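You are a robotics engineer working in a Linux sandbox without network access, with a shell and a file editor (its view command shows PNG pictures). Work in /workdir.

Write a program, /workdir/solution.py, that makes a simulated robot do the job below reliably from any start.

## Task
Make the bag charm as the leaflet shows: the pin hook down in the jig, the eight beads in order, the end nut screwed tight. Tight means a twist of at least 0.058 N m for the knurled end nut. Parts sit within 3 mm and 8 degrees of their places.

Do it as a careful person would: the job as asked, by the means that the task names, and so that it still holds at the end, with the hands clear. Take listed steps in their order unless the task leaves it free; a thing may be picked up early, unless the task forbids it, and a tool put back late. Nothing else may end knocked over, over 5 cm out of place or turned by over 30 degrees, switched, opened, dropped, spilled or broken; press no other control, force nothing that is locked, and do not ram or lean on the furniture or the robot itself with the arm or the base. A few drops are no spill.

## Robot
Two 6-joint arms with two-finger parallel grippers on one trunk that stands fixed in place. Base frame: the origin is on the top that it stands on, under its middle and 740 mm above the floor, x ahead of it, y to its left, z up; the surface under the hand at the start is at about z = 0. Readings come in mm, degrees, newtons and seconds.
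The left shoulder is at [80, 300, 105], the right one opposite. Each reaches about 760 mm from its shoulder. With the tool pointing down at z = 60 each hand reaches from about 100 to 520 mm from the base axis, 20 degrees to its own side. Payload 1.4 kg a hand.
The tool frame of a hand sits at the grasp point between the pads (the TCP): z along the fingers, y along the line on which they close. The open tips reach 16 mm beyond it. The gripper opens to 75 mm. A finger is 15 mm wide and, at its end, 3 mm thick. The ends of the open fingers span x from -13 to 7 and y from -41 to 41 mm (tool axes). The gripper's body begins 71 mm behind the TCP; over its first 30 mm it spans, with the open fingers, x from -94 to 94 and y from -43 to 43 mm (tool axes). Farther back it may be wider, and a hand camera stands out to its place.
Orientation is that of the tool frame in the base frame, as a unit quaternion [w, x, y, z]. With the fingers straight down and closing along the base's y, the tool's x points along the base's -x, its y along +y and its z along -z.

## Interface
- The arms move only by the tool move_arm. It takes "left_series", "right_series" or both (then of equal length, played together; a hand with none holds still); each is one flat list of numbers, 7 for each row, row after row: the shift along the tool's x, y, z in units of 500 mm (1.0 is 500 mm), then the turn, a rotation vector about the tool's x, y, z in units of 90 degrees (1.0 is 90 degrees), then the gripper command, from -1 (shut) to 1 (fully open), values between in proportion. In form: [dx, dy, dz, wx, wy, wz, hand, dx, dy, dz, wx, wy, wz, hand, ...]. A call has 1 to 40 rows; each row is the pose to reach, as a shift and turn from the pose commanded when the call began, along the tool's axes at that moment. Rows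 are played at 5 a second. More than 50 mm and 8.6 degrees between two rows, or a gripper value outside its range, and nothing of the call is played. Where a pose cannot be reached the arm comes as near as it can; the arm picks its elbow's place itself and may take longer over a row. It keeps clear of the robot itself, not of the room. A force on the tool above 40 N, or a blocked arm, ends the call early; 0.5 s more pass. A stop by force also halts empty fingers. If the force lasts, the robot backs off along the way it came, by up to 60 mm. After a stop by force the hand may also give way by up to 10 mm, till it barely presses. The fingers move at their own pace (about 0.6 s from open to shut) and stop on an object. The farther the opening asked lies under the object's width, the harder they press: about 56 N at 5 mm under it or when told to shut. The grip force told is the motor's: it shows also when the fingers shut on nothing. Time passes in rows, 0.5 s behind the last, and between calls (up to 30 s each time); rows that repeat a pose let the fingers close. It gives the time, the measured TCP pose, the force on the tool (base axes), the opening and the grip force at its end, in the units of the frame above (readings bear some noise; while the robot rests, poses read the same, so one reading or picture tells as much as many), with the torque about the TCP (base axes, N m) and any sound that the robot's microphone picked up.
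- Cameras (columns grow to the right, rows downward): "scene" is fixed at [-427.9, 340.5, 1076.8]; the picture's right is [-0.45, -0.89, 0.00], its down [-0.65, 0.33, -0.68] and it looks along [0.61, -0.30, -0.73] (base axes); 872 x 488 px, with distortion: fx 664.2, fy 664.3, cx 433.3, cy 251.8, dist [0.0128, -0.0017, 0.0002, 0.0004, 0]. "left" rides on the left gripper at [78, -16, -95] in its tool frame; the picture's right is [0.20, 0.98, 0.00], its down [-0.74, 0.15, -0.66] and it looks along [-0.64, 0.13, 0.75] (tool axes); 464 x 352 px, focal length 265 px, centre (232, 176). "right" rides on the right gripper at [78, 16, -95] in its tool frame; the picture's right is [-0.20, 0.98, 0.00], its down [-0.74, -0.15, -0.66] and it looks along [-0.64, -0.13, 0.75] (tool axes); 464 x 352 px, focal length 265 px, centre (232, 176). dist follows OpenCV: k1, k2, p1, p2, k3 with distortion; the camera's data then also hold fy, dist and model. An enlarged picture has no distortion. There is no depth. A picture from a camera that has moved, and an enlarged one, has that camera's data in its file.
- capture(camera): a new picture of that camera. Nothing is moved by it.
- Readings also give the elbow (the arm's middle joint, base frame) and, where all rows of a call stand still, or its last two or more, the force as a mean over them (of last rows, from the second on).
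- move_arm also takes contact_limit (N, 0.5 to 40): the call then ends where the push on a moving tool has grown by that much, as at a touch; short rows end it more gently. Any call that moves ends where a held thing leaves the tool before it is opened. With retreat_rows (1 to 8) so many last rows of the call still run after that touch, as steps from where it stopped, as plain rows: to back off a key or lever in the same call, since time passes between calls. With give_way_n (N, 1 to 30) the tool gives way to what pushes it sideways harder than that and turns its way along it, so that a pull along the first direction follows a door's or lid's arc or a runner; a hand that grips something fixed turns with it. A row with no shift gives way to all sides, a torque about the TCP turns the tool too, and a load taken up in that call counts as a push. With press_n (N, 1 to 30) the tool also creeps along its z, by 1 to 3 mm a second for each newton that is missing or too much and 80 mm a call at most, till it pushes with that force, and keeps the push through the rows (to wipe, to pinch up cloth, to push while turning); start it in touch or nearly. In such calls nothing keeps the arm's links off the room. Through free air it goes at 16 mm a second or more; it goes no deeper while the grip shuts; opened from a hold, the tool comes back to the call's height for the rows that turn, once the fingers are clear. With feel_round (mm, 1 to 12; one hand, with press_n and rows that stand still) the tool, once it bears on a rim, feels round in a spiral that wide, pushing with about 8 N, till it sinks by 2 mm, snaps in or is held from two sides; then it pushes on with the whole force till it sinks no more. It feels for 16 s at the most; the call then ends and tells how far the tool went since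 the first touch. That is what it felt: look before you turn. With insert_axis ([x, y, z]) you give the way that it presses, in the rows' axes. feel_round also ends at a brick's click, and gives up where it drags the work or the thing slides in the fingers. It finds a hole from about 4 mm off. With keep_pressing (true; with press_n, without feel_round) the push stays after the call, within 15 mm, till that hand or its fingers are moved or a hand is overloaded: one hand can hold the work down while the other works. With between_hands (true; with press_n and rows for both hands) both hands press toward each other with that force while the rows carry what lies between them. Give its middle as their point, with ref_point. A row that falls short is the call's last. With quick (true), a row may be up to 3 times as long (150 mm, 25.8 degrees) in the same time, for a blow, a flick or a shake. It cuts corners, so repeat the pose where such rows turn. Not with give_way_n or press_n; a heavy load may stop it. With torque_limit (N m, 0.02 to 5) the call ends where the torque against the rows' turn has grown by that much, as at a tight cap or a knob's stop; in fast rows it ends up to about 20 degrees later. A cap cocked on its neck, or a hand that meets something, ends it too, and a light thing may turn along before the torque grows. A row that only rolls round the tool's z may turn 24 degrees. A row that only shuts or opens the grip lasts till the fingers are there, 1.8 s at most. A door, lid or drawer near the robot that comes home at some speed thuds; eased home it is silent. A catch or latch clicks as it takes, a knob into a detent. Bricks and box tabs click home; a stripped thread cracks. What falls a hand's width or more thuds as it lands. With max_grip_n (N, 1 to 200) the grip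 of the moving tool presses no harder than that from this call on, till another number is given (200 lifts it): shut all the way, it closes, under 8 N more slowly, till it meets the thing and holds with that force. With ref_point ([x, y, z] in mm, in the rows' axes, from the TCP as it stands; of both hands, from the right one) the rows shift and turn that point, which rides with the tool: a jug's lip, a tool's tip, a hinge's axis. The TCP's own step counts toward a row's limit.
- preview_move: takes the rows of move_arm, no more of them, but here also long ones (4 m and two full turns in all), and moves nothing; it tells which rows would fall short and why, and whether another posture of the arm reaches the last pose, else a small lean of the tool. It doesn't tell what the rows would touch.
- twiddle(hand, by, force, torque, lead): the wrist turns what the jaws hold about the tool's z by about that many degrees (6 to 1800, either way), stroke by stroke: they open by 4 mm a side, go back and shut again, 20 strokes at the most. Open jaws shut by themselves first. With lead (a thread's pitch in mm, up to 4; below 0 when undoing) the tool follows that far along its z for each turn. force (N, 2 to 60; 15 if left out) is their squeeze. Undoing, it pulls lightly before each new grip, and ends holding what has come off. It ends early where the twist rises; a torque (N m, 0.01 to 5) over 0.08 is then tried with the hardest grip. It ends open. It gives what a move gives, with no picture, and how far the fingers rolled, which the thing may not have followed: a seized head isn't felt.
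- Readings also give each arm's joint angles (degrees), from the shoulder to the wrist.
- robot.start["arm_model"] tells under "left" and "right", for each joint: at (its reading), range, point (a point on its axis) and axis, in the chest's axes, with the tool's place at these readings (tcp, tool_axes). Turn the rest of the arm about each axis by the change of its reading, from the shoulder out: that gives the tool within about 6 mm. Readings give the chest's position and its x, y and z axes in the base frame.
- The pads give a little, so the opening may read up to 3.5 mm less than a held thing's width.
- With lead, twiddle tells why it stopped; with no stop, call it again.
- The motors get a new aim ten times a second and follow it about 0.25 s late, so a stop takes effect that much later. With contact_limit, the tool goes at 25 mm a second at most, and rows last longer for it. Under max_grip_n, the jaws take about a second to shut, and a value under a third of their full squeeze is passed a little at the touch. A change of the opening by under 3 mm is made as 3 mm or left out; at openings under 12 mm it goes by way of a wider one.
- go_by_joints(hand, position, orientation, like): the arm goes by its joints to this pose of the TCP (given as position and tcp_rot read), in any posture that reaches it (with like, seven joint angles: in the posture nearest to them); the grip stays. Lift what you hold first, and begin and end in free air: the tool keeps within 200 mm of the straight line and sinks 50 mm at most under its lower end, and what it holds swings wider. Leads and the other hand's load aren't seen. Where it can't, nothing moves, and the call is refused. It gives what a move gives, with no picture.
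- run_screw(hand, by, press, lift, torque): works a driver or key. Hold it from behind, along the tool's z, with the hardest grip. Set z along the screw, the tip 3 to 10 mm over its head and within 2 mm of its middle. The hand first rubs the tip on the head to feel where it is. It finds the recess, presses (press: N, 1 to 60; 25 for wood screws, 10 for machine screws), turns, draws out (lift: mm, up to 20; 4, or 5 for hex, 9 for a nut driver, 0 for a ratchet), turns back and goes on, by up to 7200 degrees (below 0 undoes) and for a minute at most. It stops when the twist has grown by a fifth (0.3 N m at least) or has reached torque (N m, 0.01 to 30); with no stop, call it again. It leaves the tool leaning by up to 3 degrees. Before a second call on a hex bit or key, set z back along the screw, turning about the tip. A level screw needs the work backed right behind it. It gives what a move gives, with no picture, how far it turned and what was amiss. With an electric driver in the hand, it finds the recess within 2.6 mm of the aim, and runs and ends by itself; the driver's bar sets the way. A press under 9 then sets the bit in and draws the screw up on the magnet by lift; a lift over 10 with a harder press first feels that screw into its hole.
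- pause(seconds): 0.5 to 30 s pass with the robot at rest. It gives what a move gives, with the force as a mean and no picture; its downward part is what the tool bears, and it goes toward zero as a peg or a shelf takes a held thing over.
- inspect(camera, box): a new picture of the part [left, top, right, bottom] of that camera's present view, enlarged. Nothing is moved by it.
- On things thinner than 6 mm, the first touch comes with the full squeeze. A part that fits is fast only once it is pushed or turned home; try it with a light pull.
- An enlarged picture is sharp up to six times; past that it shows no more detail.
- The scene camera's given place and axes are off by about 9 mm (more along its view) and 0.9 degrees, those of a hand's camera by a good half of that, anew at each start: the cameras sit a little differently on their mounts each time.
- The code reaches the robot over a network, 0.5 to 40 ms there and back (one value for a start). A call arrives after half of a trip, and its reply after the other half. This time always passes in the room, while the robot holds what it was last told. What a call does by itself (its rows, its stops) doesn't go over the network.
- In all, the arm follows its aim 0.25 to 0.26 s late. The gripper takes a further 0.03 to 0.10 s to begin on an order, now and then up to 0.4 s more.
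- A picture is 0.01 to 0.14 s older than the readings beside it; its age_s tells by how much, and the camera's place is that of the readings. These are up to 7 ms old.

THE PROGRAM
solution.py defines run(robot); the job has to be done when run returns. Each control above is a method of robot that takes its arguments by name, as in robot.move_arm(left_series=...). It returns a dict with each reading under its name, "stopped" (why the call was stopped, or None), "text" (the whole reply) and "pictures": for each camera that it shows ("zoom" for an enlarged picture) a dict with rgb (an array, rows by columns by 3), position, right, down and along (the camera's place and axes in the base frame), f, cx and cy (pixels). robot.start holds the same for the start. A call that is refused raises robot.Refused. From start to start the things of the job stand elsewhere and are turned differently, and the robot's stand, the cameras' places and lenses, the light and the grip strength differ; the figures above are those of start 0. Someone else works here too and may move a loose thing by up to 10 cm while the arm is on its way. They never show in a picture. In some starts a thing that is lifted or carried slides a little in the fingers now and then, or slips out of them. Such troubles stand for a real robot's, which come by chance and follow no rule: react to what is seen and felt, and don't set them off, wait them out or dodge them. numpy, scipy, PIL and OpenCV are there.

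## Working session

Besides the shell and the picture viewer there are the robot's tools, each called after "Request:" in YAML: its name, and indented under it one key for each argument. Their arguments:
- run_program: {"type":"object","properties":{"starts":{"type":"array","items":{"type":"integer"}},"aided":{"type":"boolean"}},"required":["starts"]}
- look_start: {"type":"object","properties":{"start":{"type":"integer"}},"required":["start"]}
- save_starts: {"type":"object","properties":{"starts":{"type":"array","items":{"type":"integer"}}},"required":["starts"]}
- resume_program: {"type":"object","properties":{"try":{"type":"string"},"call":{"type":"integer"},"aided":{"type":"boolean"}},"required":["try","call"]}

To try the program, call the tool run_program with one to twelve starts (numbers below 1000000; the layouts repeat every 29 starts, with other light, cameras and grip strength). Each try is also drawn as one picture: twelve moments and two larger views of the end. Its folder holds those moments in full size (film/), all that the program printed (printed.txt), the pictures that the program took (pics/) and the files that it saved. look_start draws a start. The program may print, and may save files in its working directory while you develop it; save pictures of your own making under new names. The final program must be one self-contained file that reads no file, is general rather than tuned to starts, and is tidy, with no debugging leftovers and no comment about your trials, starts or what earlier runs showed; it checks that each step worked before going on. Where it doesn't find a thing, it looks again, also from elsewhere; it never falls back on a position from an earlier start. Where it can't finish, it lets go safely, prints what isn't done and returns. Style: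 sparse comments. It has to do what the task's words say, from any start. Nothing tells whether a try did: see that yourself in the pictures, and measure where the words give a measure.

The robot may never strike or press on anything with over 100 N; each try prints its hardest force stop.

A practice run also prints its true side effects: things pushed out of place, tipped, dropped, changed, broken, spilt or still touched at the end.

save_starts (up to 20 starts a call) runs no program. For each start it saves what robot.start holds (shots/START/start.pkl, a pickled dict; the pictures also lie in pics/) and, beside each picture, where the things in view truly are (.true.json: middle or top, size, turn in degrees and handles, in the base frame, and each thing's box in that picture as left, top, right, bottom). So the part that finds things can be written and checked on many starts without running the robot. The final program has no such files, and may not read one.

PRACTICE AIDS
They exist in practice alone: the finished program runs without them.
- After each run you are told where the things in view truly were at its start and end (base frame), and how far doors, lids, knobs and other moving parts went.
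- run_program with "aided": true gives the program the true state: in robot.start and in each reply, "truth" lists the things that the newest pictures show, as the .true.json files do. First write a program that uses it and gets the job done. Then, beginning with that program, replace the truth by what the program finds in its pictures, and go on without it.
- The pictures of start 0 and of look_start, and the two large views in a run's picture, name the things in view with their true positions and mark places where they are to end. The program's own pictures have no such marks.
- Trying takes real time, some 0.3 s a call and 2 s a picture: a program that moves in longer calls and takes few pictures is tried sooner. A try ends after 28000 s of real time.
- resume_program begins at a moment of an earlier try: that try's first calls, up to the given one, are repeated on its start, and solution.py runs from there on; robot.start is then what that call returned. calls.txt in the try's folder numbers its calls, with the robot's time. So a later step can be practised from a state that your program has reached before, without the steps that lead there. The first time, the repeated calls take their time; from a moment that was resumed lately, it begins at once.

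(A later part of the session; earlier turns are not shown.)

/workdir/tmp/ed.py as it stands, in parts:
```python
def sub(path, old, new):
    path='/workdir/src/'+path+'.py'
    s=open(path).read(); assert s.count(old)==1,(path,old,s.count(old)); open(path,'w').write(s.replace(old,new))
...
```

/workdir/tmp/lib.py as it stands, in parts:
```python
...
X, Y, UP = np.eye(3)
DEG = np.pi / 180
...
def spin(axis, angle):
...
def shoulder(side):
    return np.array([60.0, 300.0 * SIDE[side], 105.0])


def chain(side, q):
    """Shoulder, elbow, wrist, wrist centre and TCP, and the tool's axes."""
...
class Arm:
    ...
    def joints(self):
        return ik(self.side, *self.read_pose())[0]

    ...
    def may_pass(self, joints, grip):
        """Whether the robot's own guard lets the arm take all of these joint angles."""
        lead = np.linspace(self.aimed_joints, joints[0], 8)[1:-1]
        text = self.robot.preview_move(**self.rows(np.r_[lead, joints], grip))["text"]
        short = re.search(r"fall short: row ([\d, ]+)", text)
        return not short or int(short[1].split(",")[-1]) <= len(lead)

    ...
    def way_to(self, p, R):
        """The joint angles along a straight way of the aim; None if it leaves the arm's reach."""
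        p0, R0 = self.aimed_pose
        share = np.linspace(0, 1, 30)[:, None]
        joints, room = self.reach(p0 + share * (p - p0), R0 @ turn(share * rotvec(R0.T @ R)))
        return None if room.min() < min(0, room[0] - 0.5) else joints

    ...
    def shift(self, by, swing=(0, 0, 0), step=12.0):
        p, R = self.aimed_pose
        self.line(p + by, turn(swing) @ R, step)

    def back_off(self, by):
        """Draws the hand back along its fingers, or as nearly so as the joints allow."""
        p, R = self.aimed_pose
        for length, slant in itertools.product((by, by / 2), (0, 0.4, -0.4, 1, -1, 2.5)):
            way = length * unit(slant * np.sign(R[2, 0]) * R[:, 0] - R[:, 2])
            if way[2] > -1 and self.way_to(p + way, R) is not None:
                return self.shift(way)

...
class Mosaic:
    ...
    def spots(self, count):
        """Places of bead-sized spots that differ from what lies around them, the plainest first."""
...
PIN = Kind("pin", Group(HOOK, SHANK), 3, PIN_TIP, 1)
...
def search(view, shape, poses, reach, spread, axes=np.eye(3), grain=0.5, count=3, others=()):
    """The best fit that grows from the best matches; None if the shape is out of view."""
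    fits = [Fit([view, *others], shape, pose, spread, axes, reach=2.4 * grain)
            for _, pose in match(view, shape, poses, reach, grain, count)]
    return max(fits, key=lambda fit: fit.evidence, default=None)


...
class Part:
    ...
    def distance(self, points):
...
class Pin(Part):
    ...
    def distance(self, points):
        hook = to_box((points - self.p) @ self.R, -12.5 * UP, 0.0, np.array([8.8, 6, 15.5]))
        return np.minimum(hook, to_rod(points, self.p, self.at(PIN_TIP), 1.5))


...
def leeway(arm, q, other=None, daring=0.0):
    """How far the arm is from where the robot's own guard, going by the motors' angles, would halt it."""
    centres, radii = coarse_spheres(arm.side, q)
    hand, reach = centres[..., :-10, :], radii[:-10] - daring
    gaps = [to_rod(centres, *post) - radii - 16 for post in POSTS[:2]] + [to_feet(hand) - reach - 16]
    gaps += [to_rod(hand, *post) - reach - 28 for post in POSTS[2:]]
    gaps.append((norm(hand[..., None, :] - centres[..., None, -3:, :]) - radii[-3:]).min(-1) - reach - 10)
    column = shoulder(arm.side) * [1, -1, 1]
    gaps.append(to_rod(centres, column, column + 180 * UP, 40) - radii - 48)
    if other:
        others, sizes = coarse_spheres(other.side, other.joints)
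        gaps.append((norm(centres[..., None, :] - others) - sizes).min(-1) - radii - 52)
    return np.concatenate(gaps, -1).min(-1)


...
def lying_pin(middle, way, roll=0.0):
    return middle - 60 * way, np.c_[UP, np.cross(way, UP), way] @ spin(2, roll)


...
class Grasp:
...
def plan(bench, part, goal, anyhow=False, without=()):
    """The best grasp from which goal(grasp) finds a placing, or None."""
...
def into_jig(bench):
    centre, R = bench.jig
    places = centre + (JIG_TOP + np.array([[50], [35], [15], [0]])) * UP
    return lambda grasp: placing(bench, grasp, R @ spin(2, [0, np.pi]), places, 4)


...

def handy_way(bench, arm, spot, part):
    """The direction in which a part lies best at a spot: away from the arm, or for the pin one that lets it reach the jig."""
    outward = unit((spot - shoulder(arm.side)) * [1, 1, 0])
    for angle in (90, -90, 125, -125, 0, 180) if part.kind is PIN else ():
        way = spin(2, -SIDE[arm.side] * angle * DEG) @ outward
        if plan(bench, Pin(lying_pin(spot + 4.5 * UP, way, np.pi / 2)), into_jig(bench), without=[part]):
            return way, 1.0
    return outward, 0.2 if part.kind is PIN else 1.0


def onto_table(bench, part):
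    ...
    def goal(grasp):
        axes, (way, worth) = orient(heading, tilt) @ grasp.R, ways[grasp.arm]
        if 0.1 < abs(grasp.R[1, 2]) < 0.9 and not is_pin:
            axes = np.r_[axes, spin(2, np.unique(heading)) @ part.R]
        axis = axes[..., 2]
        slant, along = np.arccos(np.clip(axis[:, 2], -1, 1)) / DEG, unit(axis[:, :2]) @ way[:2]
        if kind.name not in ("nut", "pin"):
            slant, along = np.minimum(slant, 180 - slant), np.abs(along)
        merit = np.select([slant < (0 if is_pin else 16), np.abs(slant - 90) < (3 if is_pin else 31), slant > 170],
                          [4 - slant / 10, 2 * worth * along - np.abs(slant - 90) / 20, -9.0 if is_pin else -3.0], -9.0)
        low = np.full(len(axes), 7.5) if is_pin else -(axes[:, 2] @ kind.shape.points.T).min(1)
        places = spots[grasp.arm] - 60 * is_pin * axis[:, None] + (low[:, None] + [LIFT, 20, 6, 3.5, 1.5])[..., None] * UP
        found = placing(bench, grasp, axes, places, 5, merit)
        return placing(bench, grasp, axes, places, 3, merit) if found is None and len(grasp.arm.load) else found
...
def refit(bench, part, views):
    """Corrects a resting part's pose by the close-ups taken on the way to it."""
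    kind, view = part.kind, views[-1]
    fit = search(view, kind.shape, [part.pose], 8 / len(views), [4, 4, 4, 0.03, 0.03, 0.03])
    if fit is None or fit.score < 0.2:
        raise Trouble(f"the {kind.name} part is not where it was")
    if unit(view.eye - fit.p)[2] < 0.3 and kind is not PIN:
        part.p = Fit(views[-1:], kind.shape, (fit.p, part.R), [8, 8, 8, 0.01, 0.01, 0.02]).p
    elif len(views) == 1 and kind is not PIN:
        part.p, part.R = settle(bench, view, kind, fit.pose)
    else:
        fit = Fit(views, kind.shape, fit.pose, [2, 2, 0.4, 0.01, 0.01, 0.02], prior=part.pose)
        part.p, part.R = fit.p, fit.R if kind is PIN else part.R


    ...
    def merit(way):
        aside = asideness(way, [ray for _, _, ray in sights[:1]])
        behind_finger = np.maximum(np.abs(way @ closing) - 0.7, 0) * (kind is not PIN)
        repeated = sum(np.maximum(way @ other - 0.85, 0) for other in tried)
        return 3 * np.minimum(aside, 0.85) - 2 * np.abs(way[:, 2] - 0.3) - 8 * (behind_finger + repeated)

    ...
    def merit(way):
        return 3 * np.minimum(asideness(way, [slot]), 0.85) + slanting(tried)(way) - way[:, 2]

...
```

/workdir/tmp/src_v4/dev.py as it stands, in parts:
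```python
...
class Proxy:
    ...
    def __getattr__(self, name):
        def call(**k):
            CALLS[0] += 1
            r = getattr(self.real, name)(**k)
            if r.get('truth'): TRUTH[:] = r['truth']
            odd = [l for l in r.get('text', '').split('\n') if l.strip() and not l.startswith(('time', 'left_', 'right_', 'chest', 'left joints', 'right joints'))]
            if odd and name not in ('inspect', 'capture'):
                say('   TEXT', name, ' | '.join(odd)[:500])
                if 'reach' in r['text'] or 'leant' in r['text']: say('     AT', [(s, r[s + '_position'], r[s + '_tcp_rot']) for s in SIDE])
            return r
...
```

View /workdir/tmp/o.png

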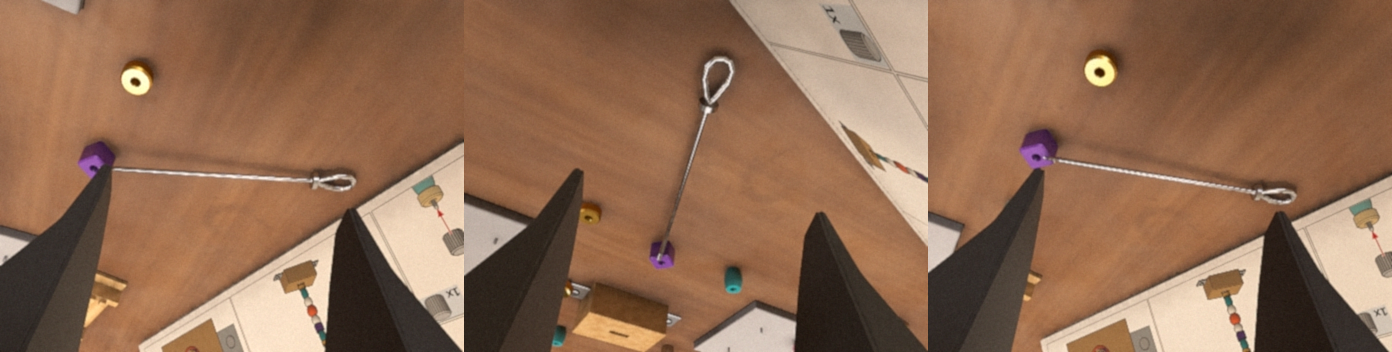

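```bash
cd /workdir && rm -rf tmp/src_v5 && cp -r src tmp/src_v5 && cat tmp/ed.py && cat build.sh && PYTHONPATH=tmp python - <<'E'
from ed import *
sub('dev',"if 'reach' in r['text'] or 'leant' in r['text']:","if 'left_position' in r and ('reach' in r['text'] or 'leant' in r['text']):")
sub('dev',"if odd and name not in ('inspect', 'capture'):","if odd and name not in ('inspect', 'capture', 'preview_move'):")
sub('arm','''or as nearly so as the joints allow."""''','''or as nearly so as the joints and the robot's guard allow."""''')
sub('arm','''            if way[2] > -1 and self.way_to(p + way, R) is not None:
                return self.shift(way)''','''            joints = self.way_to(p + way, R)
            if way[2] > -1 and joints is not None and self.may_pass(joints[4::5], self.grip):
                return self.shift(way)''')
sub('scene','''    column = shoulder(arm.side) * [1, -1, 1]
''','''    wrist = chain(arm.side, q)[0][..., 3:4, :] - shoulder(arm.side)
    gaps.append(np.sum(wrist * (spin(2, q[..., :1]) @ X), -1) - 45)     # over the shoulder a pose does not settle the joints
    column = shoulder(arm.side) * [1, -1, 1]
''')
sub('plan','''def handy_way(''','''def lies_free(bench, pin, spot, ways):
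    """Whether the pin, laid about a spot in these directions, has bare table under it."""
    return bench.distance(spot + 24 * UP + np.arange(-95, 96, 10)[:, None] * ways[..., None, :], [pin]).min(-1) > 22


def handy_way(''')
sub('plan','''        if plan(bench, Pin(lying_pin(spot + 4.5 * UP, way, np.pi / 2)), into_jig(bench), without=[part]):''',
'''        laid = Pin(lying_pin(spot + 4.5 * UP, way, np.pi / 2))
        if lies_free(bench, part, spot, way) and plan(bench, laid, into_jig(bench), without=[part]):''')
sub('plan','''        low = np.full(len(axes), 7.5)''','''        if is_pin:
            merit[merit > -5] -= 3.0 * ~lies_free(bench, part, spots[grasp.arm], axis[merit > -5])
        low = np.full(len(axes), 7.5)''')
sub('job','''    fit = search(view, kind.shape, [part.pose], 8 / len(views), [4, 4, 4, 0.03, 0.03, 0.03])
''','''    poses = [(part.p, spin(2, yaw * DEG) @ part.R) for yaw in (np.arange(-9, 10, 1.5) if kind is PIN else [0])]
    fit = search(view, kind.shape, poses, (12 if kind is PIN else 8) / len(views), [4, 4, 4, 0.03, 0.03, 0.03])
''')
E
./build.sh tmp/lib.py; cd tmp; cat t23.py; time python t23.py 11 9 8 5
```

```text
def sub(path, old, new):
    path='/workdir/src/'+path+'.py'
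    s=open(path).read(); assert s.count(old)==1,(path,old,s.count(old)); open(path,'w').write(s.replace(old,new))
def replace_def(path, name, new):
    import re
    path='/workdir/src/'+path+'.py'; s=open(path).read()
    m=re.search(r'^( *)(def|class) %s\b.*?\n(?=\n*(\1|)\S|\Z)'%name, s, re.S|re.M); ind=m.group(1)
    lines=s[m.start():].split('\n'); n=1
    while n<len(lines) and (not lines[n].strip() or lines[n].startswith(ind+' ')): n+=1
    while not lines[n-1].strip(): n-=1
    open(path,'w').write(s[:m.start()]+new.strip('\n')+'\n'+'\n'.join(lines[n:]))
#!/bin/bash
# build.sh out extra...
out=$1; shift
cat $(for m in kin world arm vision shapes calib scene survey find plan job; do [ -f src/$m.py ] && echo src/$m.py; done) "$@" > $out
from lay import *
NP=[0]
def mp(self,j,g): NP[0]+=1; return True
Arm.may_pass=mp
def tell(g):
    if g is None: return 'NONE'
    p,R=g.tool(*g.part.pose); 
    z=g.p[2] if g.part.kind is not PIN else -g.p@g.R[:,2]
    return '%s t%.0f/%.0f z%.0f o%.0f'%(g.arm.side[0],np.degrees(np.arctan2(-R[2,0],-R[2,2])),np.degrees(np.arcsin(R[2,1])),z,g.opening-g.width)
for s in map(int,sys.argv[1:]):
    b,T=layout(s); t=time.time(); out=[]
    def do(part,goal):
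        g=plan(b,part,goal)
        if g is None:
            G=onto_table(b,part)
            for b.daring in (0,12,24,40):
                g=plan(b,part,G,True); r=g and G(g)
                if g: break
            out.append("daring %d"%b.daring); b.daring=0
            out.append('%s STAGE %s -> %s'%(part.kind.name,tell(g),r and (r[1][:,2],r[3])))
            if part.kind is PIN and r:
                way=r[1][:,2]; b.pin=Pin(lying_pin(r[3]+60*way-4.5*UP,unit(way*[1,1,0]),np.pi/2)); out.append('then '+tell(plan(b,b.pin,goal)))
        else: r=goal(g); out.append('%s %s'%(part.kind.name[:2],tell(g))+' d%.0f'%(r[3][2]-seat))
    seat=33.5; do(b.pin,into_jig(b)); t1=time.time()-t
    b.pin=Pin((b.jig[0]+JIG_TOP*UP,b.jig[1])); top=COLLAR
    for n in ORDER+['nut']:
        k=KINDS[n]; c=[p for p in b.parts if p.kind is k and not p.placed]; part=c[0] if c else None
        seat=33.5+top+k.height/2
        if part: do(part,onto_thread(b,b.pin.at(top+NUT_RESTS+5.5)) if k is NUT else onto_pin(b,k,top+k.height/2+2))
        else: part=Part(k,(0,0)); b.parts.append(part)
        part.p,part.R,part.placed=b.pin.at(top+k.height/2),b.pin.R,True; top+=k.height
    print(s,'%.0f/%.0fs'%(t1,time.time()-t),' | '.join(out),flush=True)
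11 23/44s daring 0 | pin STAGE r t35/27 z43 o16 -> (array([ 0.,  1., -0.]), array([ 394.83, -300.96,    9.  ])) | then r t-20/-0 z39 o16 | go r t30/0 z14 o16 d50 | te r t35/0 z11 o16 d38 | wh r t45/0 z11 o16 d8 | daring 0 | orange STAGE l t50/-8 z12 o16 -> (array([0., 0., 1.]), array([256.6 , 162.34,  13.05])) | daring 0 | white STAGE r t49/0 z12 o16 -> (array([0.  , 0.07, 1.  ]), array([ 337.13, -140.  ,   10.84])) | pu l t45/0 z11 o16 d2 | te r t35/0 z11 o16 d2 | go r t2/4 z12 o16 d2 | nu r t30/0 z12 o16 d2
9 9/30s pi r t-35/-3 z40 o16 d0 | go l t30/0 z14 o16 d50 | te r t35/0 z11 o16 d38 | wh l t35/0 z11 o16 d20 | or l t35/0 z11 o16 d2 | wh r t30/0 z11 o16 d2 | pu l t20/0 z11 o16 d2 | te r t30/0 z11 o16 d2 | go l t30/0 z14 o16 d2 | nu r t25/0 z11 o16 d2
8 9/29s pi r t-30/7 z39 o16 d0 | go l t30/0 z14 o16 d50 | te l t35/0 z11 o16 d38 | wh l t35/0 z11 o16 d20 | or l t35/0 z11 o16 d2 | wh r t30/0 z11 o16 d2 | pu r t30/0 z11 o16 d2 | te l t35/0 z11 o16 d2 | go l t35/0 z15 o16 d2 | daring 0 | nut STAGE r t-35/0 z14 o16 -> (array([0., 0., 1.]), array([305.13, -94.31,   9.1 ]))
5 7/27s pi r t-35/-3 z40 o16 d0 | daring 24 | gold STAGE l t-30/0 z14 o16 -> (array([-0.,  0.,  1.]), array([305.13, 505.69,   6.  ])) | te l t35/0 z11 o16 d38 | wh l t35/0 z11 o16 d20 | or l t35/0 z11 o16 d2 | wh l t30/0 z11 o16 d2 | pu l t-30/0 z11 o16 d2 | te l t-7/0 z11 o16 d2 | go l t30/0 z14 o16 d2 | nu l t25/0 z11 o16 d2
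real	2m11.597s
user	2m12.602s
sys	0m0.669s
```

```bash
cd /workdir && ./build.sh solution.py src/dev.py src/full.py && python -c "import ast;ast.parse(open('solution.py').read())"
```

```text
(no output)
```

Request:
run_program:
  starts: [121,124,117,125,133,140]
  aided: true

```text
start 121: the program ran to its end; ended at 1102 s after 917 calls; force stops 0; side effects: none; picture: runs/029_start121/film.png
truly, at the start (base frame, mm): charm pin middle [430.0, -129.0, 22.0], turned 5.0 degrees; gold disc bead middle [126.0, 272.0, 5.0], turned 5.0 degrees; teal barrel bead middle [142.0, 105.0, 10.0], turned 15.0 degrees; white round bead middle [99.0, -86.0, 9.0], turned 12.0 degrees; large orange bead middle [354.0, 90.0, 12.0], turned 102.0 degrees; white round bead middle [441.0, 193.0, 9.0], turned -86.0 degrees; purple cube bead middle [126.0, 206.0, 9.0], turned 173.0 degrees; teal barrel bead middle [416.0, 369.0, 8.0], turned -160.0 degrees; gold disc bead middle [466.0, 84.0, 5.0], turned -43.0 degrees; knurled end nut middle [182.0, 62.0, 8.0], turned 160.0 degrees; bead board middle [331.0, 329.0, 8.0], turned -89.0 degrees; green cube bead middle [360.0, 384.0, 19.0], turned -89.0 degrees; black barrel bead middle [301.0, 329.0, 20.0], turned -89.0 degrees; pin rest middle [431.0, -132.0, 13.0], turned -85.0 degrees; pink round bead middle [335.0, -90.0, 19.0], turned -90.0 degrees; bead board middle [305.0, -90.0, 8.0], turned -90.0 degrees
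truly, at the end (base frame, mm): gold disc bead middle [280.0, 100.0, 166.0], turned -35.0 degrees; teal barrel bead middle [280.0, 101.0, 56.0], turned 97.0 degrees; white round bead middle [280.0, 100.0, 116.0], turned 108.0 degrees; large orange bead middle [280.0, 100.0, 95.0], turned 127.0 degrees; white round bead middle [280.0, 101.0, 75.0], turned 173.0 degrees; purple cube bead middle [280.0, 100.0, 133.0], turned -91.0 degrees; teal barrel bead middle [280.0, 101.0, 152.0], turned 81.0 degrees; gold disc bead middle [280.0, 101.0, 41.0], turned -7.0 degrees; knurled end nut middle [280.0, 100.0, 178.0], turned 175.0 degrees; black barrel bead middle [301.0, 329.0, 20.0], turned -89.0 degrees; green cube bead middle [360.0, 384.0, 19.0], turned -89.0 degrees; bead board middle [331.0, 329.0, 8.0], turned -89.0 degrees; bead board middle [305.0, -90.0, 8.0], turned -90.0 degrees
The charm is made.

start 124: the program ran to its end; ended at 924 s after 654 calls; force stops 0; side effects: none; picture: runs/029_start124/film.png
truly, at the start (base frame, mm): charm pin middle [328.0, -303.0, 22.0], turned 0.0 degrees; gold disc bead middle [304.0, -134.0, 5.0], turned 22.0 degrees; teal barrel bead middle [251.0, -154.0, 10.0], turned -70.0 degrees; white round bead middle [389.0, 20.0, 9.0], turned -146.0 degrees; large orange bead middle [91.0, -158.0, 12.0], turned 115.0 degrees; white round bead middle [101.0, -88.0, 9.0], turned -111.0 degrees; purple cube bead middle [90.0, -44.0, 9.0], turned 175.0 degrees; teal barrel bead middle [107.0, 33.0, 10.0], turned -175.0 degrees; gold disc bead middle [366.0, -118.0, 5.0], turned 90.0 degrees; knurled end nut middle [22.0, -197.0, 8.0], turned 11.0 degrees; pin rest middle [329.0, -306.0, 13.0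], turned -90.0 degrees; leaflet middle [550.0, -214.0, 133.0], turned -94.0 degrees; pink round bead middle [235.0, -290.0, 19.0], turned -90.0 degrees; bead board middle [205.0, -290.0, 8.0], turned -90.0 degrees; sealed bead jar middle [630.0, 290.0, 40.0], turned -81.0 degrees; green cube bead middle [235.0, 145.0, 19.0], turned -90.0 degrees
truly, at the end (base frame, mm): charm pin middle [180.0, -100.0, 93.0], turned 90.0 degrees; gold disc bead middle [180.0, -100.0, 42.0], turned 143.0 degrees; teal barrel bead middle [319.0, 252.0, 10.0], turned 78.0 degrees; white round bead middle [389.0, 20.0, 9.0], turned -146.0 degrees; large orange bead middle [91.0, -158.0, 12.0], turned 115.0 degrees; white round bead middle [101.0, -88.0, 9.0], turned -111.0 degrees; purple cube bead middle [90.0, -44.0, 9.0], turned 175.0 degrees; teal barrel bead middle [430.0, 198.0, 10.0], turned 120.0 degrees; gold disc bead middle [356.0, 125.0, 5.0], turned 118.0 degrees; knurled end nut middle [22.0, -197.0, 8.0], turned 11.0 degrees; pink round bead middle [235.0, -290.0, 19.0], turned -90.0 degrees; bead board middle [205.0, -290.0, 8.0], turned -90.0 degrees; pin rest middle [325.0, -308.0, 13.0], turned -88.0 degrees; black barrel bead middle [175.0, 90.0, 20.0], turned -90.0 degrees; bead board middle [205.0, 90.0, 8.0], turned -90.0 degrees
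Not done: the teal bead, the white bead, the orange bead, the white bead, the purple bead, the teal bead, the gold bead, setting the nut on, screwing the nut tight (no place to look from).

start 117: the program ran to its end; ended at 3007 s after 1753 calls; force stops 0; side effects: none; picture: runs/029_start117/film.png
truly, at the start (base frame, mm): charm pin middle [332.0, -266.0, 22.0], turned -1.0 degrees; gold disc bead middle [215.0, 300.0, 5.0], turned 65.0 degrees; teal barrel bead middle [292.0, -92.0, 10.0], turned 64.0 degrees; white round bead middle [36.0, -102.0, 9.0], turned 4.0 degrees; large orange bead middle [93.0, 11.0, 12.0], turned 139.0 degrees; white round bead middle [303.0, 51.0, 9.0], turned 119.0 degrees; purple cube bead middle [111.0, 147.0, 9.0], turned 67.0 degrees; teal barrel bead middle [251.0, -44.0, 10.0], turned 29.0 degrees; gold disc bead middle [318.0, -14.0, 5.0], turned -116.0 degrees; knurled end nut middle [80.0, -101.0, 8.0], turned 0.0 degrees; pin rest middle [332.0, -269.0, 13.0], turned -91.0 degrees; green cube bead middle [235.0, 195.0, 19.0], turned -90.0 degrees; bead board middle [205.0, -240.0, 8.0], turned -90.0 degrees; sealed bead jar middle [630.0, 340.0, 40.0], turned -81.0 degrees; leaflet middle [490.0, 39.0, 133.0], turned -98.0 degrees; bead board middle [205.0, 140.0, 8.0], turned -90.0 degrees
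truly, at the end (base frame, mm): charm pin middle [180.0, -50.0, 93.0], turned 91.0 degrees; gold disc bead middle [180.0, -50.0, 41.0], turned 4.0 degrees; teal barrel bead middle [180.0, -49.0, 152.0], turned 65.0 degrees; large orange bead middle [180.0, -50.0, 95.0], turned 34.0 degrees; white round bead middle [180.0, -49.0, 116.0], turned -86.0 degrees; purple cube bead middle [180.0, -49.0, 133.0], turned -1.0 degrees; teal barrel bead middle [180.0, -49.0, 56.0], turned -159.0 degrees; gold disc bead middle [180.0, -49.0, 166.0], turned 24.0 degrees; pink round bead middle [235.0, -240.0, 19.0], turned -90.0 degrees; bead board middle [205.0, -240.0, 8.0], turned -90.0 degrees; pin rest middle [332.0, -269.0, 13.0], turned -91.0 degrees; green cube bead middle [235.0, 195.0, 19.0], turned -90.0 degrees; black barrel bead middle [175.0, 140.0, 20.0], turned -90.0 degrees; bead board middle [205.0, 140.0, 8.0], turned -90.0 degrees
The charm is made.

start 125: the program ran to its end; ended at 1068 s after 810 calls; force stops 0; side effects: none; picture: runs/029_start125/film.png
truly, at the start (base frame, mm): charm pin middle [311.0, -188.0, 22.0], turned 1.0 degrees; gold disc bead middle [87.0, 99.0, 5.0], turned -65.0 degrees; teal barrel bead middle [58.0, -86.0, 10.0], turned 142.0 degrees; white round bead middle [115.0, 48.0, 9.0], turned -47.0 degrees; large orange bead middle [270.0, 20.0, 12.0], turned 149.0 degrees; white round bead middle [116.0, -19.0, 9.0], turned 162.0 degrees; purple cube bead middle [218.0, 317.0, 9.0], turned -23.0 degrees; teal barrel bead middle [419.0, 2.0, 10.0], turned -167.0 degrees; gold disc bead middle [413.0, -77.0, 5.0], turned -166.0 degrees; knurled end nut middle [238.0, -57.0, 8.0], turned 41.0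 degrees; pin rest middle [312.0, -191.0, 13.0], turned -89.0 degrees; green cube bead middle [235.0, 245.0, 19.0], turned -90.0 degrees; pink round bead middle [235.0, -190.0, 19.0], turned -90.0 degrees; bead board middle [205.0, 190.0, 8.0], turned -90.0 degrees; bead board middle [205.0, -190.0, 8.0], turned -90.0 degrees; sealed bead jar middle [630.0, 390.0, 40.0], turned -81.0 degrees
truly, at the end (base frame, mm): gold disc bead middle [180.0, 0.0, 41.0], turned -162.0 degrees; teal barrel bead middle [180.0, 0.0, 152.0], turned 77.0 degrees; white round bead middle [180.0, 0.0, 116.0], turned -19.0 degrees; large orange bead middle [180.0, 0.0, 95.0], turned 142.0 degrees; white round bead middle [180.0, 0.0, 75.0], turned -178.0 degrees; purple cube bead middle [180.0, 0.0, 133.0], turned 177.0 degrees; teal barrel bead middle [180.0, 0.0, 56.0], turned 147.0 degrees; gold disc bead middle [180.0, 0.0, 166.0], turned -60.0 degrees; knurled end nut middle [180.0, 0.0, 178.0], turned -62.0 degrees; green cube bead middle [235.0, 245.0, 19.0], turned -90.0 degrees; black barrel bead middle [175.0, 190.0, 20.0], turned -90.0 degrees; bead board middle [205.0, -190.0, 8.0], turned -90.0 degrees; bead board middle [205.0, 190.0, 8.0], turned -90.0 degrees; pin rest middle [312.0, -191.0, 13.0], turned -89.0 degrees
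The charm is made.

start 133: the program ran to its end; ended at 1065 s after 842 calls; force stops 0; side effects: none; picture: runs/029_start133/film.png
truly, at the start (base frame, mm): charm pin middle [429.0, -135.0, 22.0], turned 23.0 degrees; gold disc bead middle [425.0, 180.0, 5.0], turned -7.0 degrees; teal barrel bead middle [331.0, 2.0, 10.0], turned 9.0 degrees; white round bead middle [208.0, 8.0, 9.0], turned -42.0 degrees; large orange bead middle [287.0, -35.0, 12.0], turned -6.0 degrees; white round bead middle [387.0, 113.0, 9.0], turned -30.0 degrees; purple cube bead middle [485.0, 67.0, 9.0], turned 8.0 degrees; teal barrel bead middle [506.0, 109.0, 10.0], turned 102.0 degrees; gold disc bead middle [476.0, -8.0, 5.0], turned -85.0 degrees; knurled end nut middle [381.0, 23.0, 8.0], turned -99.0 degrees; green cube bead middle [335.0, 295.0, 19.0], turned -90.0 degrees; bead board middle [305.0, 240.0, 8.0], turned -90.0 degrees; black barrel bead middle [275.0, 240.0, 20.0], turned -90.0 degrees; pink round bead middle [335.0, -140.0, 19.0], turned -90.0 degrees; pin rest middle [431.0, -138.0, 13.0], turned -67.0 degrees; bead board middle [305.0, -140.0, 8.0], turned -90.0 degrees
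truly, at the end (base frame, mm): gold disc bead middle [280.0, 50.0, 166.0], turned 33.0 degrees; teal barrel bead middle [280.0, 50.0, 56.0], turned 80.0 degrees; white round bead middle [280.0, 50.0, 116.0], turned 3.0 degrees; large orange bead middle [280.0, 50.0, 95.0], turned 9.0 degrees; white round bead middle [280.0, 50.0, 75.0], turned 21.0 degrees; purple cube bead middle [280.0, 50.0, 133.0], turned 89.0 degrees; teal barrel bead middle [280.0, 50.0, 152.0], turned 133.0 degrees; gold disc bead middle [280.0, 50.0, 41.0], turned -44.0 degrees; knurled end nut middle [280.0, 50.0, 178.0], turned -92.0 degrees; green cube bead middle [335.0, 295.0, 19.0], turned -90.0 degrees; black barrel bead middle [275.0, 240.0, 20.0], turned -90.0 degrees; bead board middle [305.0, 240.0, 8.0], turned -90.0 degrees; bead board middle [305.0, -140.0, 8.0], turned -90.0 degrees; pink round bead middle [335.0, -140.0, 19.0], turned -90.0 degrees
The charm is made.

start 140: the program ran to its end; ended at 1423 s after 1176 calls; force stops 0; side effects: none; picture: runs/029_start140/film.png
truly, at the start (base frame, mm): charm pin middle [591.0, -261.0, 22.0], turned 30.0 degrees; gold disc bead middle [-21.0, -133.0, 5.0], turned 10.0 degrees; teal barrel bead middle [245.0, -310.0, 10.0], turned 22.0 degrees; white round bead middle [269.0, -63.0, 19.0], turned 5.0 degrees; large orange bead middle [344.0, -85.0, 12.0], turned -17.0 degrees; white round bead middle [485.0, -70.0, 9.0], turned -126.0 degrees; purple cube bead middle [108.0, -141.0, 9.0], turned -82.0 degrees; gold disc bead middle [363.0, -485.0, 5.0], turned 67.0 degrees; knurled end nut middle [363.0, -25.0, 8.0], turned -144.0 degrees; pink round bead middle [477.0, -286.0, 19.0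], turned -45.0 degrees; bead board middle [456.0, -308.0, 8.0], turned -45.0 degrees; sealed bead jar middle [346.0, 403.0, 40.0], turned -36.0 degrees; sealed bead jar middle [297.0, 481.0, 40.0], turned -45.0 degrees; pin rest middle [593.0, -264.0, 13.0], turned -60.0 degrees; sealed bead jar middle [226.0, 537.0, 40.0], turned -54.0 degrees; leaflet middle [600.0, 18.0, 133.0], turned -48.0 degrees
truly, at the end (base frame, mm): gold disc bead middle [304.0, -191.0, 41.0], turned -61.0 degrees; teal barrel bead middle [304.0, -190.0, 152.0], turned -8.0 degrees; white round bead middle [304.0, -191.0, 116.0], turned -25.0 degrees; large orange bead middle [304.0, -191.0, 95.0], turned 39.0 degrees; white round bead middle [304.0, -191.0, 75.0], turned 164.0 degrees; purple cube bead middle [304.0, -190.0, 133.0], turned -47.0 degrees; teal barrel bead middle [304.0, -190.0, 56.0], turned 139.0 degrees; gold disc bead middle [305.0, -191.0, 166.0], turned -173.0 degrees; knurled end nut middle [304.0, -191.0, 178.0], turned 51.0 degrees; sealed bead jar middle [226.0, 537.0, 40.0], turned -54.0 degrees; sealed bead jar middle [346.0, 403.0, 40.0], turned -36.0 degrees; bead board middle [456.0, -308.0, 8.0], turned -45.0 degrees; pink round bead middle [477.0, -286.0, 19.0], turned -45.0 degrees; black barrel bead middle [166.0, -60.0, 20.0], turned -45.0 degrees
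The charm is made.
```

```bash
cd /workdir; for d in runs/029_start*; do echo "== ${d##*/}"; grep -h "MISHAP\|BUG\|END rss\|TEXT" $d/out.txt | grep -v "torque grew" | cut -c1-190 | head -34; grep "TRUTH" $d/out.txt | tail -1; done
```

```text
== 029_start117
 570 c271 MISHAP thread no place to look from
 731 c313 MISHAP thread the held gold part was not seen from two sides
 876 c353 MISHAP thread the held gold part was not seen from two sides
1080 c435 MISHAP thread the held gold part was not seen from two sides
1168 c487 MISHAP thread no place to look from
1412 c577 MISHAP thread the held teal part was not seen from two sides
1548 c617 MISHAP thread the held teal part was not seen from two sides
1682 c678 MISHAP thread the held teal part was not seen from two sides
1839 c742 MISHAP thread the held teal part was not seen from two sides
2040 c826 MISHAP thread the held white part was not seen from two sides
2292 c948 MISHAP thread the held white part was not seen from two sides
2462 c1009 MISHAP thread the held white part was not seen from two sides
2588 c1050 MISHAP thread the held white part was not seen from two sides
2721 c1098 MISHAP thread the held white part was not seen from two sides
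2773 c1128 MISHAP thread no place to look from
3112 c1299 MISHAP thread the held teal part was not seen from two sides
3257 c1340 MISHAP thread the held teal part was not seen from two sides
3307 c1372 MISHAP thread no place to look from
3417 c1413 MISHAP thread the held teal part was not seen from two sides
4258 c1753 END rss 431.904 cpu 743.526629018
4219 c1728 TRUTH charm [180 -50  93] y88 t0 | purple [180 -50 133] y-6 t0 | knurled [180 -50 178] y-99 t0
== 029_start121
2097 c917 END rss 331.164 cpu 169.758777144
2046 c894 TRUTH charm [280 100  93] y89 t0 | purple [280 100 133] y-98 t0 | knurled [280 100 178] y169 t0
== 029_start124
 486 c218 MISHAP stand_pin no clear way for the arm
 529 c225 MISHAP traced no clear way for the arm
 599 c253 MISHAP thread no place to look from
 659 c284 MISHAP thread no place to look from
 798 c356 MISHAP thread no place to look from
 844 c383 MISHAP thread no place to look from
 926 c427 MISHAP thread no place to look from
 980 c455 MISHAP thread no place to look from
1046 c488 MISHAP thread no place to look from
1099 c515 MISHAP thread no place to look from
1134 c532 MISHAP thread the teal part is not where it was
1240 c587 MISHAP thread no place to look from
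1298 c616 MISHAP thread no place to look from
1348 c646 MISHAP thread no place to look from
1366 c654 END rss 347.332 cpu 219.013386898
1321 c628 TRUTH charm [ 180 -100   93] y90 t0
== 029_start125
2007 c810 END rss 353.948 cpu 186.999449932
1999 c804 TRUTH charm [180   0  93] y89 t0 | purple [180   0 133] y177 t0 | knurled [180   0 178] y-62 t0
== 029_start133
2017 c842 END rss 443.032 cpu 134.436023751
1959 c817 TRUTH charm [280  50  93] y88 t0 | purple [279  51 133] y85 t0 | knurled [280  50 178] y-97 t0
== 029_start140
2563 c1176 END rss 517.252 cpu 342.021807676
2536 c1152 TRUTH purple [ 303 -189  133] y-48 t1 | knurled [ 303 -189  178] y50 t1
```

```bash
cd /workdir && sed -n '/STEP stand_pin/,$p' runs/029_start124/out.txt | grep -v "  go \|TRUTH\|checkpoint\|refit" | cut -c1-200 | sed -n 1,90p
```

```text
 371 c178 STEP stand_pin
 385 c182   examine_pin([ 330.65 -303.76   21.5 ] [-0.01  1.   -0.  ]) -> True
 385 c182  find_pin() -> None
 395 c182  plan(pin@[ 331.2 -241.3   21.5] z[ 0.01 -1.   -0.  ]) -> grasp(right hp[28.   0.  29.6] axis[-0.82  0.   -0.57] open19)
 411 c192       shut right 25 -> 2.6
 414 c193  take(grasp(right hp[28.   0.  29.6] axis[-0.82  0.   -0.57] open19)) -> None
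 423 c194  carry(grasp(right hp[27.6 -0.  29.4] axis[-0.82  0.   -0.58] open19)) -> (arr,[180.14 -99.02  33.5 ])
 425 c196    spot_held(v154 grasp(right hp[27.6 -0.  29.4] axis[-0.82  0.   -0.58] open19) (([179.91 -98.89  66.3 ],arr)) True) -> fit([ 179.8 -101.    65.1] z[-0.   -0.02  1.  ] s0.44 e27 sh0.38)
 430 c198    spot_held(v155 grasp(right hp[27.6 -0.  29.4] axis[-0.82  0.   -0.58] open19) (([ 179.83 -100.98   65.06],arr),([179.91 -98.89  66.3 ],arr)) True) -> fit([179.2 -98.8  64.8] z[-0.01 -0.01
 430 c198   measure(grasp(right hp[27.6 -0.  29.4] axis[-0.82  0.   -0.58] open19) [180.14 -99.02  51.5 ] 36 (,([180.14 -99.02  33.5 ],arr))) -> ([179.99 -99.81  64.63],arr)
 433 c200    spot_held(v156 grasp(right hp[29.4 -0.3 29.6] axis[-0.8  -0.   -0.59] open19) (([179.97 -99.05  66.31],arr)) True) -> fit([180.1 -99.2  66.4] z[0.   0.02 1.  ] s0.44 e26 sh0.38)
 434 c201    spot_held(v157 grasp(right hp[29.4 -0.3 29.6] axis[-0.8  -0.   -0.59] open19) (([180.07 -99.16  66.4 ],arr),([179.97 -99.05  66.31],arr)) True) -> fit([180.4 -98.4  66.1] z[-0.02  0.02  1
 435 c201   measure(grasp(right hp[29.4 -0.3 29.6] axis[-0.8  -0.   -0.59] open19) [180.14 -99.02  51.5 ] 36 (,([180.14 -99.02  33.5 ],arr))) -> ([180.34 -98.37  66.18],arr)
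 435 c201  align(grasp(right hp[27.6 -0.  29.4] axis[-0.82  0.   -0.58] open19) [180.14 -99.02  66.5 ] arr [180.14 -99.02  51.5 ] 36 (,([180.14 -99.02  33.5 ],arr))) -> arr
 445 c205  lower(grasp(right hp[29.1 -0.5 30.3] axis[-0.81  0.   -0.59] open19) arr arr) -> True
 449 c212  confirm(pin@[180.1 -99.   33.5] z[-0.  0.  1.]) -> fit([180.2 -99.2  34. ] z[-0.  0.  1.] s0.65 e83 sh0.50)
 461 c218   stance(1.80) -> ([180.88 -99.12  34.53],arr)
 461 c218   crown_grasp(pin@[180.1 -99.   33.5] z[-0.  0.  1.] [180.13 -99.02 168.  ]) -> (grasp(left hp[ 0.   0.  13.3] axis[-0.57  0.   -0.82] open26),arr)
 486 c218    park(right [-1.23  0.08  1.5   0.95  0.09  0.02]) TROUBLE no clear way for the arm
 486 c218   nudge(grasp(left hp[ 0.   0.  13.3] axis[-0.57  0.   -0.82] open36) (,([181.17 -96.95 169.01],arr)) ([181.17 -96.95 169.01],arr) ([180.13 -99.02 168.  ],arr)) TROUBLE no clear way for the 
 486 c218  straighten() TROUBLE no clear way for the arm
 486 c218 MISHAP stand_pin no clear way for the arm
 486 c218 STEP traced
 501 c224   let_go() -> None
 505 c225   park(left) -> None
 529 c225   park(right) TROUBLE no clear way for the arm
 529 c225  recover() TROUBLE no clear way for the arm
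 529 c225 MISHAP traced no clear way for the arm
 529 c225 STEP traced
 540 c227   let_go() -> None
 540 c227   park(left) -> None
 544 c228   park(right) -> None
 549 c231    stance(1.80) -> ([179.83 -98.94  34.44],arr)
 549 c231   straighten() -> None
 549 c231  recover() -> None
 551 c232 STEP thread gold
 562 c236  examine(gold@[ 366.8 -115.2    4.6] z[0. 0. 1.]) -> True
 564 c236  plan(gold@[ 367.1 -113.9    4.5] z[-0. -0.  1.]) -> grasp(left hp[ 1.4  0.  14.8] axis[-0.57  0.   -0.82] open34)
 570 c237   park(right [-1.08  0.75  1.09  1.04 -0.51 -1.09]) -> None
 585 c247       shut left 25 -> 17.6
 588 c248  take(grasp(left hp[ 1.4  0.  14.8] axis[-0.57  0.   -0.82] open34)) -> None
 595 c249  carry(grasp(left hp[ 1.2  1.2 15. ] axis[-0.58 -0.01 -0.82] open34)) -> (arr,[180.13 -99.02  90.  ])
 599 c253    spot_held(v169 grasp(left hp[ 1.2  1.2 15. ] axis[-0.58 -0.01 -0.82] open34) (([180.61 -98.88 196.56],arr)) True) -> fit([178.5 -98.4 196.7] z[0.   0.01 1.  ] s0.66 e72 sh0.93)
 599 c253   measure(grasp(left hp[ 1.2  1.2 15. ] axis[-0.58 -0.01 -0.82] open34) [180.13 -99.02 184.  ] 30 (,([180.13 -99.02 180.  ],arr))) TROUBLE no place to look from
 599 c253  align(grasp(left hp[ 1.2  1.2 15. ] axis[-0.58 -0.01 -0.82] open34) [180.13 -99.02 196.5 ] arr [180.13 -99.02 184.  ] 30 (,([180.13 -99.02 180.  ],arr))) TROUBLE no place to look from
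 599 c253 MISHAP thread no place to look from
 600 c253 STEP traced
 601 c254    handy_way(left [354.45 130.     0.  ] gold@[ 365.5 -115.1    6.1] z[-0.  0.  1.]) -> ([ 0.87 -0.5  -0.  ],1.00)
 601 c254    handy_way(right [ 259.17 -467.12    0.  ] gold@[ 365.5 -115.1    6.1] z[-0.  0.  1.]) -> ([ 0.77 -0.64 -0.  ],1.00)
 607 c255     carry(grasp(left hp[ 1.2  1.2 15. ] axis[-0.58 -0.01 -0.82] open34)) -> (arr,[354.45 130.     6.05])
 613 c260    put_down(grasp(left hp[ 1.2  1.2 15. ] axis[-0.58 -0.01 -0.82] open34)) -> None
 613 c260   let_go() -> None
 616 c261   park(left) -> None
 616 c261   park(right) -> None
 621 c264    stance(1.80) -> ([179.73 -98.9   34.77],arr)
 621 c264   straighten() -> None
 621 c264  recover() -> None
 622 c265 STEP thread gold
 628 c267  examine(gold@[ 305.1 -131.5    4.5] z[0. 0. 1.]) -> True
 632 c267  plan(gold@[ 306.  -131.2    4.5] z[0. 0. 1.]) -> grasp(left hp[ 1.4  0.  14.8] axis[-0.57  0.   -0.82] open34)
 639 c268   park(right [-0.86  0.64  1.28  0.94  0.58  0.99]) -> None
 649 c278       shut left 25 -> 17.6
 651 c279  take(grasp(left hp[ 1.4  0.  14.8] axis[-0.57  0.   -0.82] open34)) -> None
 655 c280  carry(grasp(left hp[ 1.2  1.7 14.5] axis[-0.57 -0.01 -0.82] open34)) -> (arr,[180.13 -99.02  90.  ])
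 659 c284    spot_held(v175 grasp(left hp[ 1.2  1.7 14.5] axis[-0.57 -0.01 -0.82] open34) (([180.   -98.   196.13],arr)) True) -> fit([178.1 -98.5 196.9] z[-0.  0.  1.] s0.69 e79 sh0.92)
 659 c284   measure(grasp(left hp[ 1.2  1.7 14.5] axis[-0.57 -0.01 -0.82] open34) [180.13 -99.02 184.  ] 30 (,([180.13 -99.02 180.  ],arr))) TROUBLE no place to look from
 659 c284  align(grasp(left hp[ 1.2  1.7 14.5] axis[-0.57 -0.01 -0.82] open34) [180.13 -99.02 196.5 ] arr [180.13 -99.02 184.  ] 30 (,([180.13 -99.02 180.  ],arr))) TROUBLE no place to look from
 659 c284 MISHAP thread no place to look from
 659 c284 STEP traced
 660 c285    handy_way(left [316.05 254.85   0.  ] gold@[ 301.9 -131.5    5.9] z[0. 0. 1.]) -> ([ 0.98 -0.17 -0.  ],1.00)
 660 c285    handy_way(right [335.78 -68.6    0.  ] gold@[ 301.9 -131.5    5.9] z[0. 0. 1.]) -> ([ 0.77  0.64 -0.  ],1.00)
 666 c286     carry(grasp(left hp[ 1.2  1.7 14.5] axis[-0.57 -0.01 -0.82] open34)) -> (arr,[316.05 254.85   6.05])
 673 c291    put_down(grasp(left hp[ 1.2  1.7 14.5] axis[-0.57 -0.01 -0.82] open34)) -> None
 673 c291   let_go() -> None
 675 c292   park(left) -> None
 675 c292   park(right) -> None
 680 c295    stance(1.80) -> ([179.57 -99.    34.74],arr)
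 680 c295   straighten() -> None
 680 c295  recover() -> None
 681 c296 STEP thread gold
 690 c300  examine(gold@[316.1 254.9   6. ] z[ 0.   -0.01  1.  ]) -> True
 692 c300  plan(gold@[319.1 255.5   4.5] z[0. 0. 1.]) -> grasp(right hp[ 1.4  0.  14.8] axis[-0.64  0.   -0.77] open34)
 699 c301   park(left [ 1.08  0.75  1.17  0.52 -0.14 -0.12]) -> None
 711 c310       shut right 25 -> 17.6
 713 c311  take(grasp(right hp[ 1.4  0.  14.8] axis[-0.64  0.   -0.77] open34)) -> None
 718 c312  carry(grasp(right hp[ 1.5  0.3 14.8] axis[-0.65  0.   -0.76] open34)) -> (arr,[180.13 -99.02  78.  ])
 722 c316    spot_held(v182 grasp(right hp[ 1.5  0.3 14.8] axis[-0.65  0.   -0.76] open34) (([179.94 -98.55 197.49],arr)) True) -> fit([180.5 -99.  196.7] z[-0.01 -0.01  1.  ] s0.68 e75 sh0.92)
 731 c318    spot_held(v183 grasp(right hp[ 1.5  0.3 14.8] axis[-0.65  0.   -0.76] open34) (([180.54 -99.03 196.73],arr),([179.94 -98.55 197.49],arr)) False) -> fit([180.6 -98.  196.9] z[-0.01 -0.01  
 731 c318   measure(grasp(right hp[ 1.5  0.3 14.8] axis[-0.65  0.   -0.76] open34) [180.13 -99.02 184.  ] 30 (,([180.13 -99.02 180.  ],arr))) -> ([180.71 -98.86 196.67],arr)
 731 c318  align(grasp(right hp[ 1.5  0.3 14.8] axis[-0.65  0.   -0.76] open34) [180.13 -99.02 196.5 ] arr [180.13 -99.02 184.  ] 30 (,([180.13 -99.02 180.  ],arr))) -> arr
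```

```bash
cd /workdir && sed -n '/STEP thread/,$p' runs/029_start117/out.txt | grep -v "  go \|TRUTH\|checkpoint\|refit" | cut -c1-215 | sed -n 1,56p
```

```text
 427 c208 STEP thread gold
 438 c212  examine(gold@[216.7 304.9   4.5] z[-0.  0.  1.]) -> False
 440 c213   park(left [ 1.35  0.57  0.89  1.3   0.   -0.13]) -> None
 454 c221   hunt(gold (v152,v153,v154) [216.66 304.89   4.5 ] 5) -> gold@[216.6 304.9   4.5] z[-0. -0.  1.]
 454 c221  find_part(gold [216.66 304.89   4.5 ]) -> gold@[216.6 304.9   4.5] z[-0. -0.  1.]
 459 c222   park(right [-0.09 -0.55  2.45  1.09 -0.1  -0.58]) -> None
 471 c226  examine(gold@[216.6 304.9   4.5] z[-0. -0.  1.]) -> False
 479 c231   park(left [ 0.97  1.02  0.54  1.33 -0.66 -1.31]) -> None
 485 c235   hunt(gold (v159,v160,v161) [216.62 304.88   4.5 ] 5) -> gold@[216.6 304.8   4.5] z[0. 0. 1.]
 485 c235  find_part(gold [216.62 304.88   4.5 ]) -> gold@[216.6 304.8   4.5] z[0. 0. 1.]
 492 c236   park(right [-0.09 -0.55  2.45  1.09 -0.1  -0.58]) -> None
 501 c240  examine(gold@[216.6 304.8   4.5] z[0. 0. 1.]) -> False
 510 c245   park(left [ 0.97  1.02  0.54  1.33 -0.66 -1.31]) -> None
 515 c249   hunt(gold (v166,v167,v168) [216.61 304.75   4.5 ] 5) -> gold@[216.6 304.8   4.5] z[-0. -0.  1.]
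 515 c249  find_part(gold [216.61 304.75   4.5 ]) -> gold@[216.6 304.8   4.5] z[-0. -0.  1.]
 520 c250   park(right [-0.09 -0.55  2.45  1.09 -0.1  -0.58]) -> None
 541 c256  examine(gold@[216.6 304.8   4.5] z[-0. -0.  1.]) -> True
 543 c256  plan(gold@[215.8 305.6   4.5] z[0. 0. 1.]) -> grasp(left hp[ 1.  0. 14.] axis[-0.34  0.   -0.94] open34)
 556 c266       shut left 25 -> 16.8
 558 c267  take(grasp(left hp[ 1.  0. 14.] axis[-0.34  0.   -0.94] open34)) -> None
 565 c268  carry(grasp(left hp[ 0.9 -0.3 13.5] axis[-0.34  0.   -0.94] open34)) -> (arr,[181.17 -47.21 102.01])
 570 c271    spot_held(v176 grasp(left hp[ 0.9 -0.3 13.5] axis[-0.34  0.   -0.94] open34) (([180.7  -47.41 196.2 ],arr)) True) -> fit([182.4 -47.9 194.7] z[-0.   -0.01  1.  ] s0.64 e67 sh0.90)
 570 c271   measure(grasp(left hp[ 0.9 -0.3 13.5] axis[-0.34  0.   -0.94] open34) [181.17 -47.21 184.01] 30 (,([181.17 -47.21 180.01],arr))) TROUBLE no place to look from
 570 c271  align(grasp(left hp[ 0.9 -0.3 13.5] axis[-0.34  0.   -0.94] open34) [181.17 -47.21 196.51] arr [181.17 -47.21 184.01] 30 (,([181.17 -47.21 180.01],arr))) TROUBLE no place to look from
 570 c271 MISHAP thread no place to look from
 570 c271 STEP traced
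 572 c272    handy_way(left [320. 300.   0.] gold@[215.6 302.8   6.4] z[0. 0. 1.]) -> ([ 1.  0. -0.],1.00)
 572 c272    handy_way(right [ 267.85 -420.      0.  ] gold@[215.6 302.8   6.4] z[0. 0. 1.]) -> ([ 0.87 -0.5  -0.  ],1.00)
 581 c273     carry(grasp(left hp[ 0.9 -0.3 13.5] axis[-0.34  0.   -0.94] open34)) -> (arr,[320.   300.     6.02])
 586 c278    put_down(grasp(left hp[ 0.9 -0.3 13.5] axis[-0.34  0.   -0.94] open34)) -> None
 586 c278   let_go() -> None
 588 c279   park(left) -> None
 588 c279   park(right) -> None
 593 c282    stance(1.80) -> ([181.29 -46.99  34.42],arr)
 593 c282   straighten() -> None
 593 c282  recover() -> None
 595 c283 STEP thread gold
 609 c289  examine(gold@[317.8 -11.2   4.5] z[0. 0. 1.]) -> True
 613 c289  plan(gold@[318.8 -11.4   4.5] z[0. 0. 1.]) -> grasp(left hp[ 1.4  0.  14.8] axis[-0.5   0.   -0.87] open34)
 620 c290   park(right [-1.08  0.44  1.53  1.07 -0.51 -1.38]) -> None
 632 c298       shut left 25 -> 17.7
 634 c299  take(grasp(left hp[ 1.4  0.  14.8] axis[-0.5   0.   -0.87] open34)) -> None
 639 c300  carry(grasp(left hp[ 0.8 -0.2 14.8] axis[-0.5   0.   -0.87] open34)) -> (arr,[181.17 -47.21  90.01])
 641 c303    spot_held(v184 grasp(left hp[ 0.8 -0.2 14.8] axis[-0.5   0.   -0.87] open34) (([180.81 -46.98 196.09],arr)) True) -> fit([180.8 -46.6 194.9] z[-0.02  0.04  1.  ] s0.65 e72 sh0.95)
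 711 c304    park(left [ 2.29 -0.87  2.41  1.18  1.22  1.07]) -> None
 719 c306    spot_held(v185 grasp(left hp[ 0.8 -0.2 14.8] axis[-0.5   0.   -0.87] open34) (([180.8  -46.58 194.93],arr),([156.12 468.   175.7 ],arr)) False) -> None
 722 c308    spot_held(v186 grasp(left hp[ 0.8 -0.2 14.8] axis[-0.5   0.   -0.87] open34) (([180.8  -46.58 194.93],arr),([156.12 468.   175.7 ],arr)) False) -> None
 723 c309    spot_held(v187 grasp(left hp[ 0.8 -0.2 14.8] axis[-0.5   0.   -0.87] open34) (([180.8  -46.58 194.93],arr),([156.12 468.   175.7 ],arr)) False) -> None
 727 c311    spot_held(v188 grasp(left hp[ 0.8 -0.2 14.8] axis[-0.5   0.   -0.87] open34) (([180.8  -46.58 194.93],arr),([156.12 468.   175.7 ],arr)) False) -> None
 731 c313    spot_held(v189 grasp(left hp[ 0.8 -0.2 14.8] axis[-0.5   0.   -0.87] open34) (([180.8  -46.58 194.93],arr),([156.12 468.   175.7 ],arr)) False) -> None
 731 c313   measure(grasp(left hp[ 0.8 -0.2 14.8] axis[-0.5   0.   -0.87] open34) [181.17 -47.21 184.01] 30 (,([181.17 -47.21 180.01],arr))) TROUBLE the held gold part was not seen from two sides
 731 c313  align(grasp(left hp[ 0.8 -0.2 14.8] axis[-0.5   0.   -0.87] open34) [181.17 -47.21 196.51] arr [181.17 -47.21 184.01] 30 (,([181.17 -47.21 180.01],arr))) TROUBLE the held gold part was not seen from two s
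 731 c313 MISHAP thread the held gold part was not seen from two sides
 731 c313 STEP traced
 731 c313    handy_way(left [259.39 392.98   0.  ] gold@[317.4 -11.1   6.9] z[-0.  0.  1.]) -> ([ 0.91  0.42 -0.  ],1.00)
 731 c313    handy_way(right [ 267.85 -420.      0.  ] gold@[317.4 -11.1   6.9] z[-0.  0.  1.]) -> ([ 0.87 -0.5  -0.  ],1.00)
```

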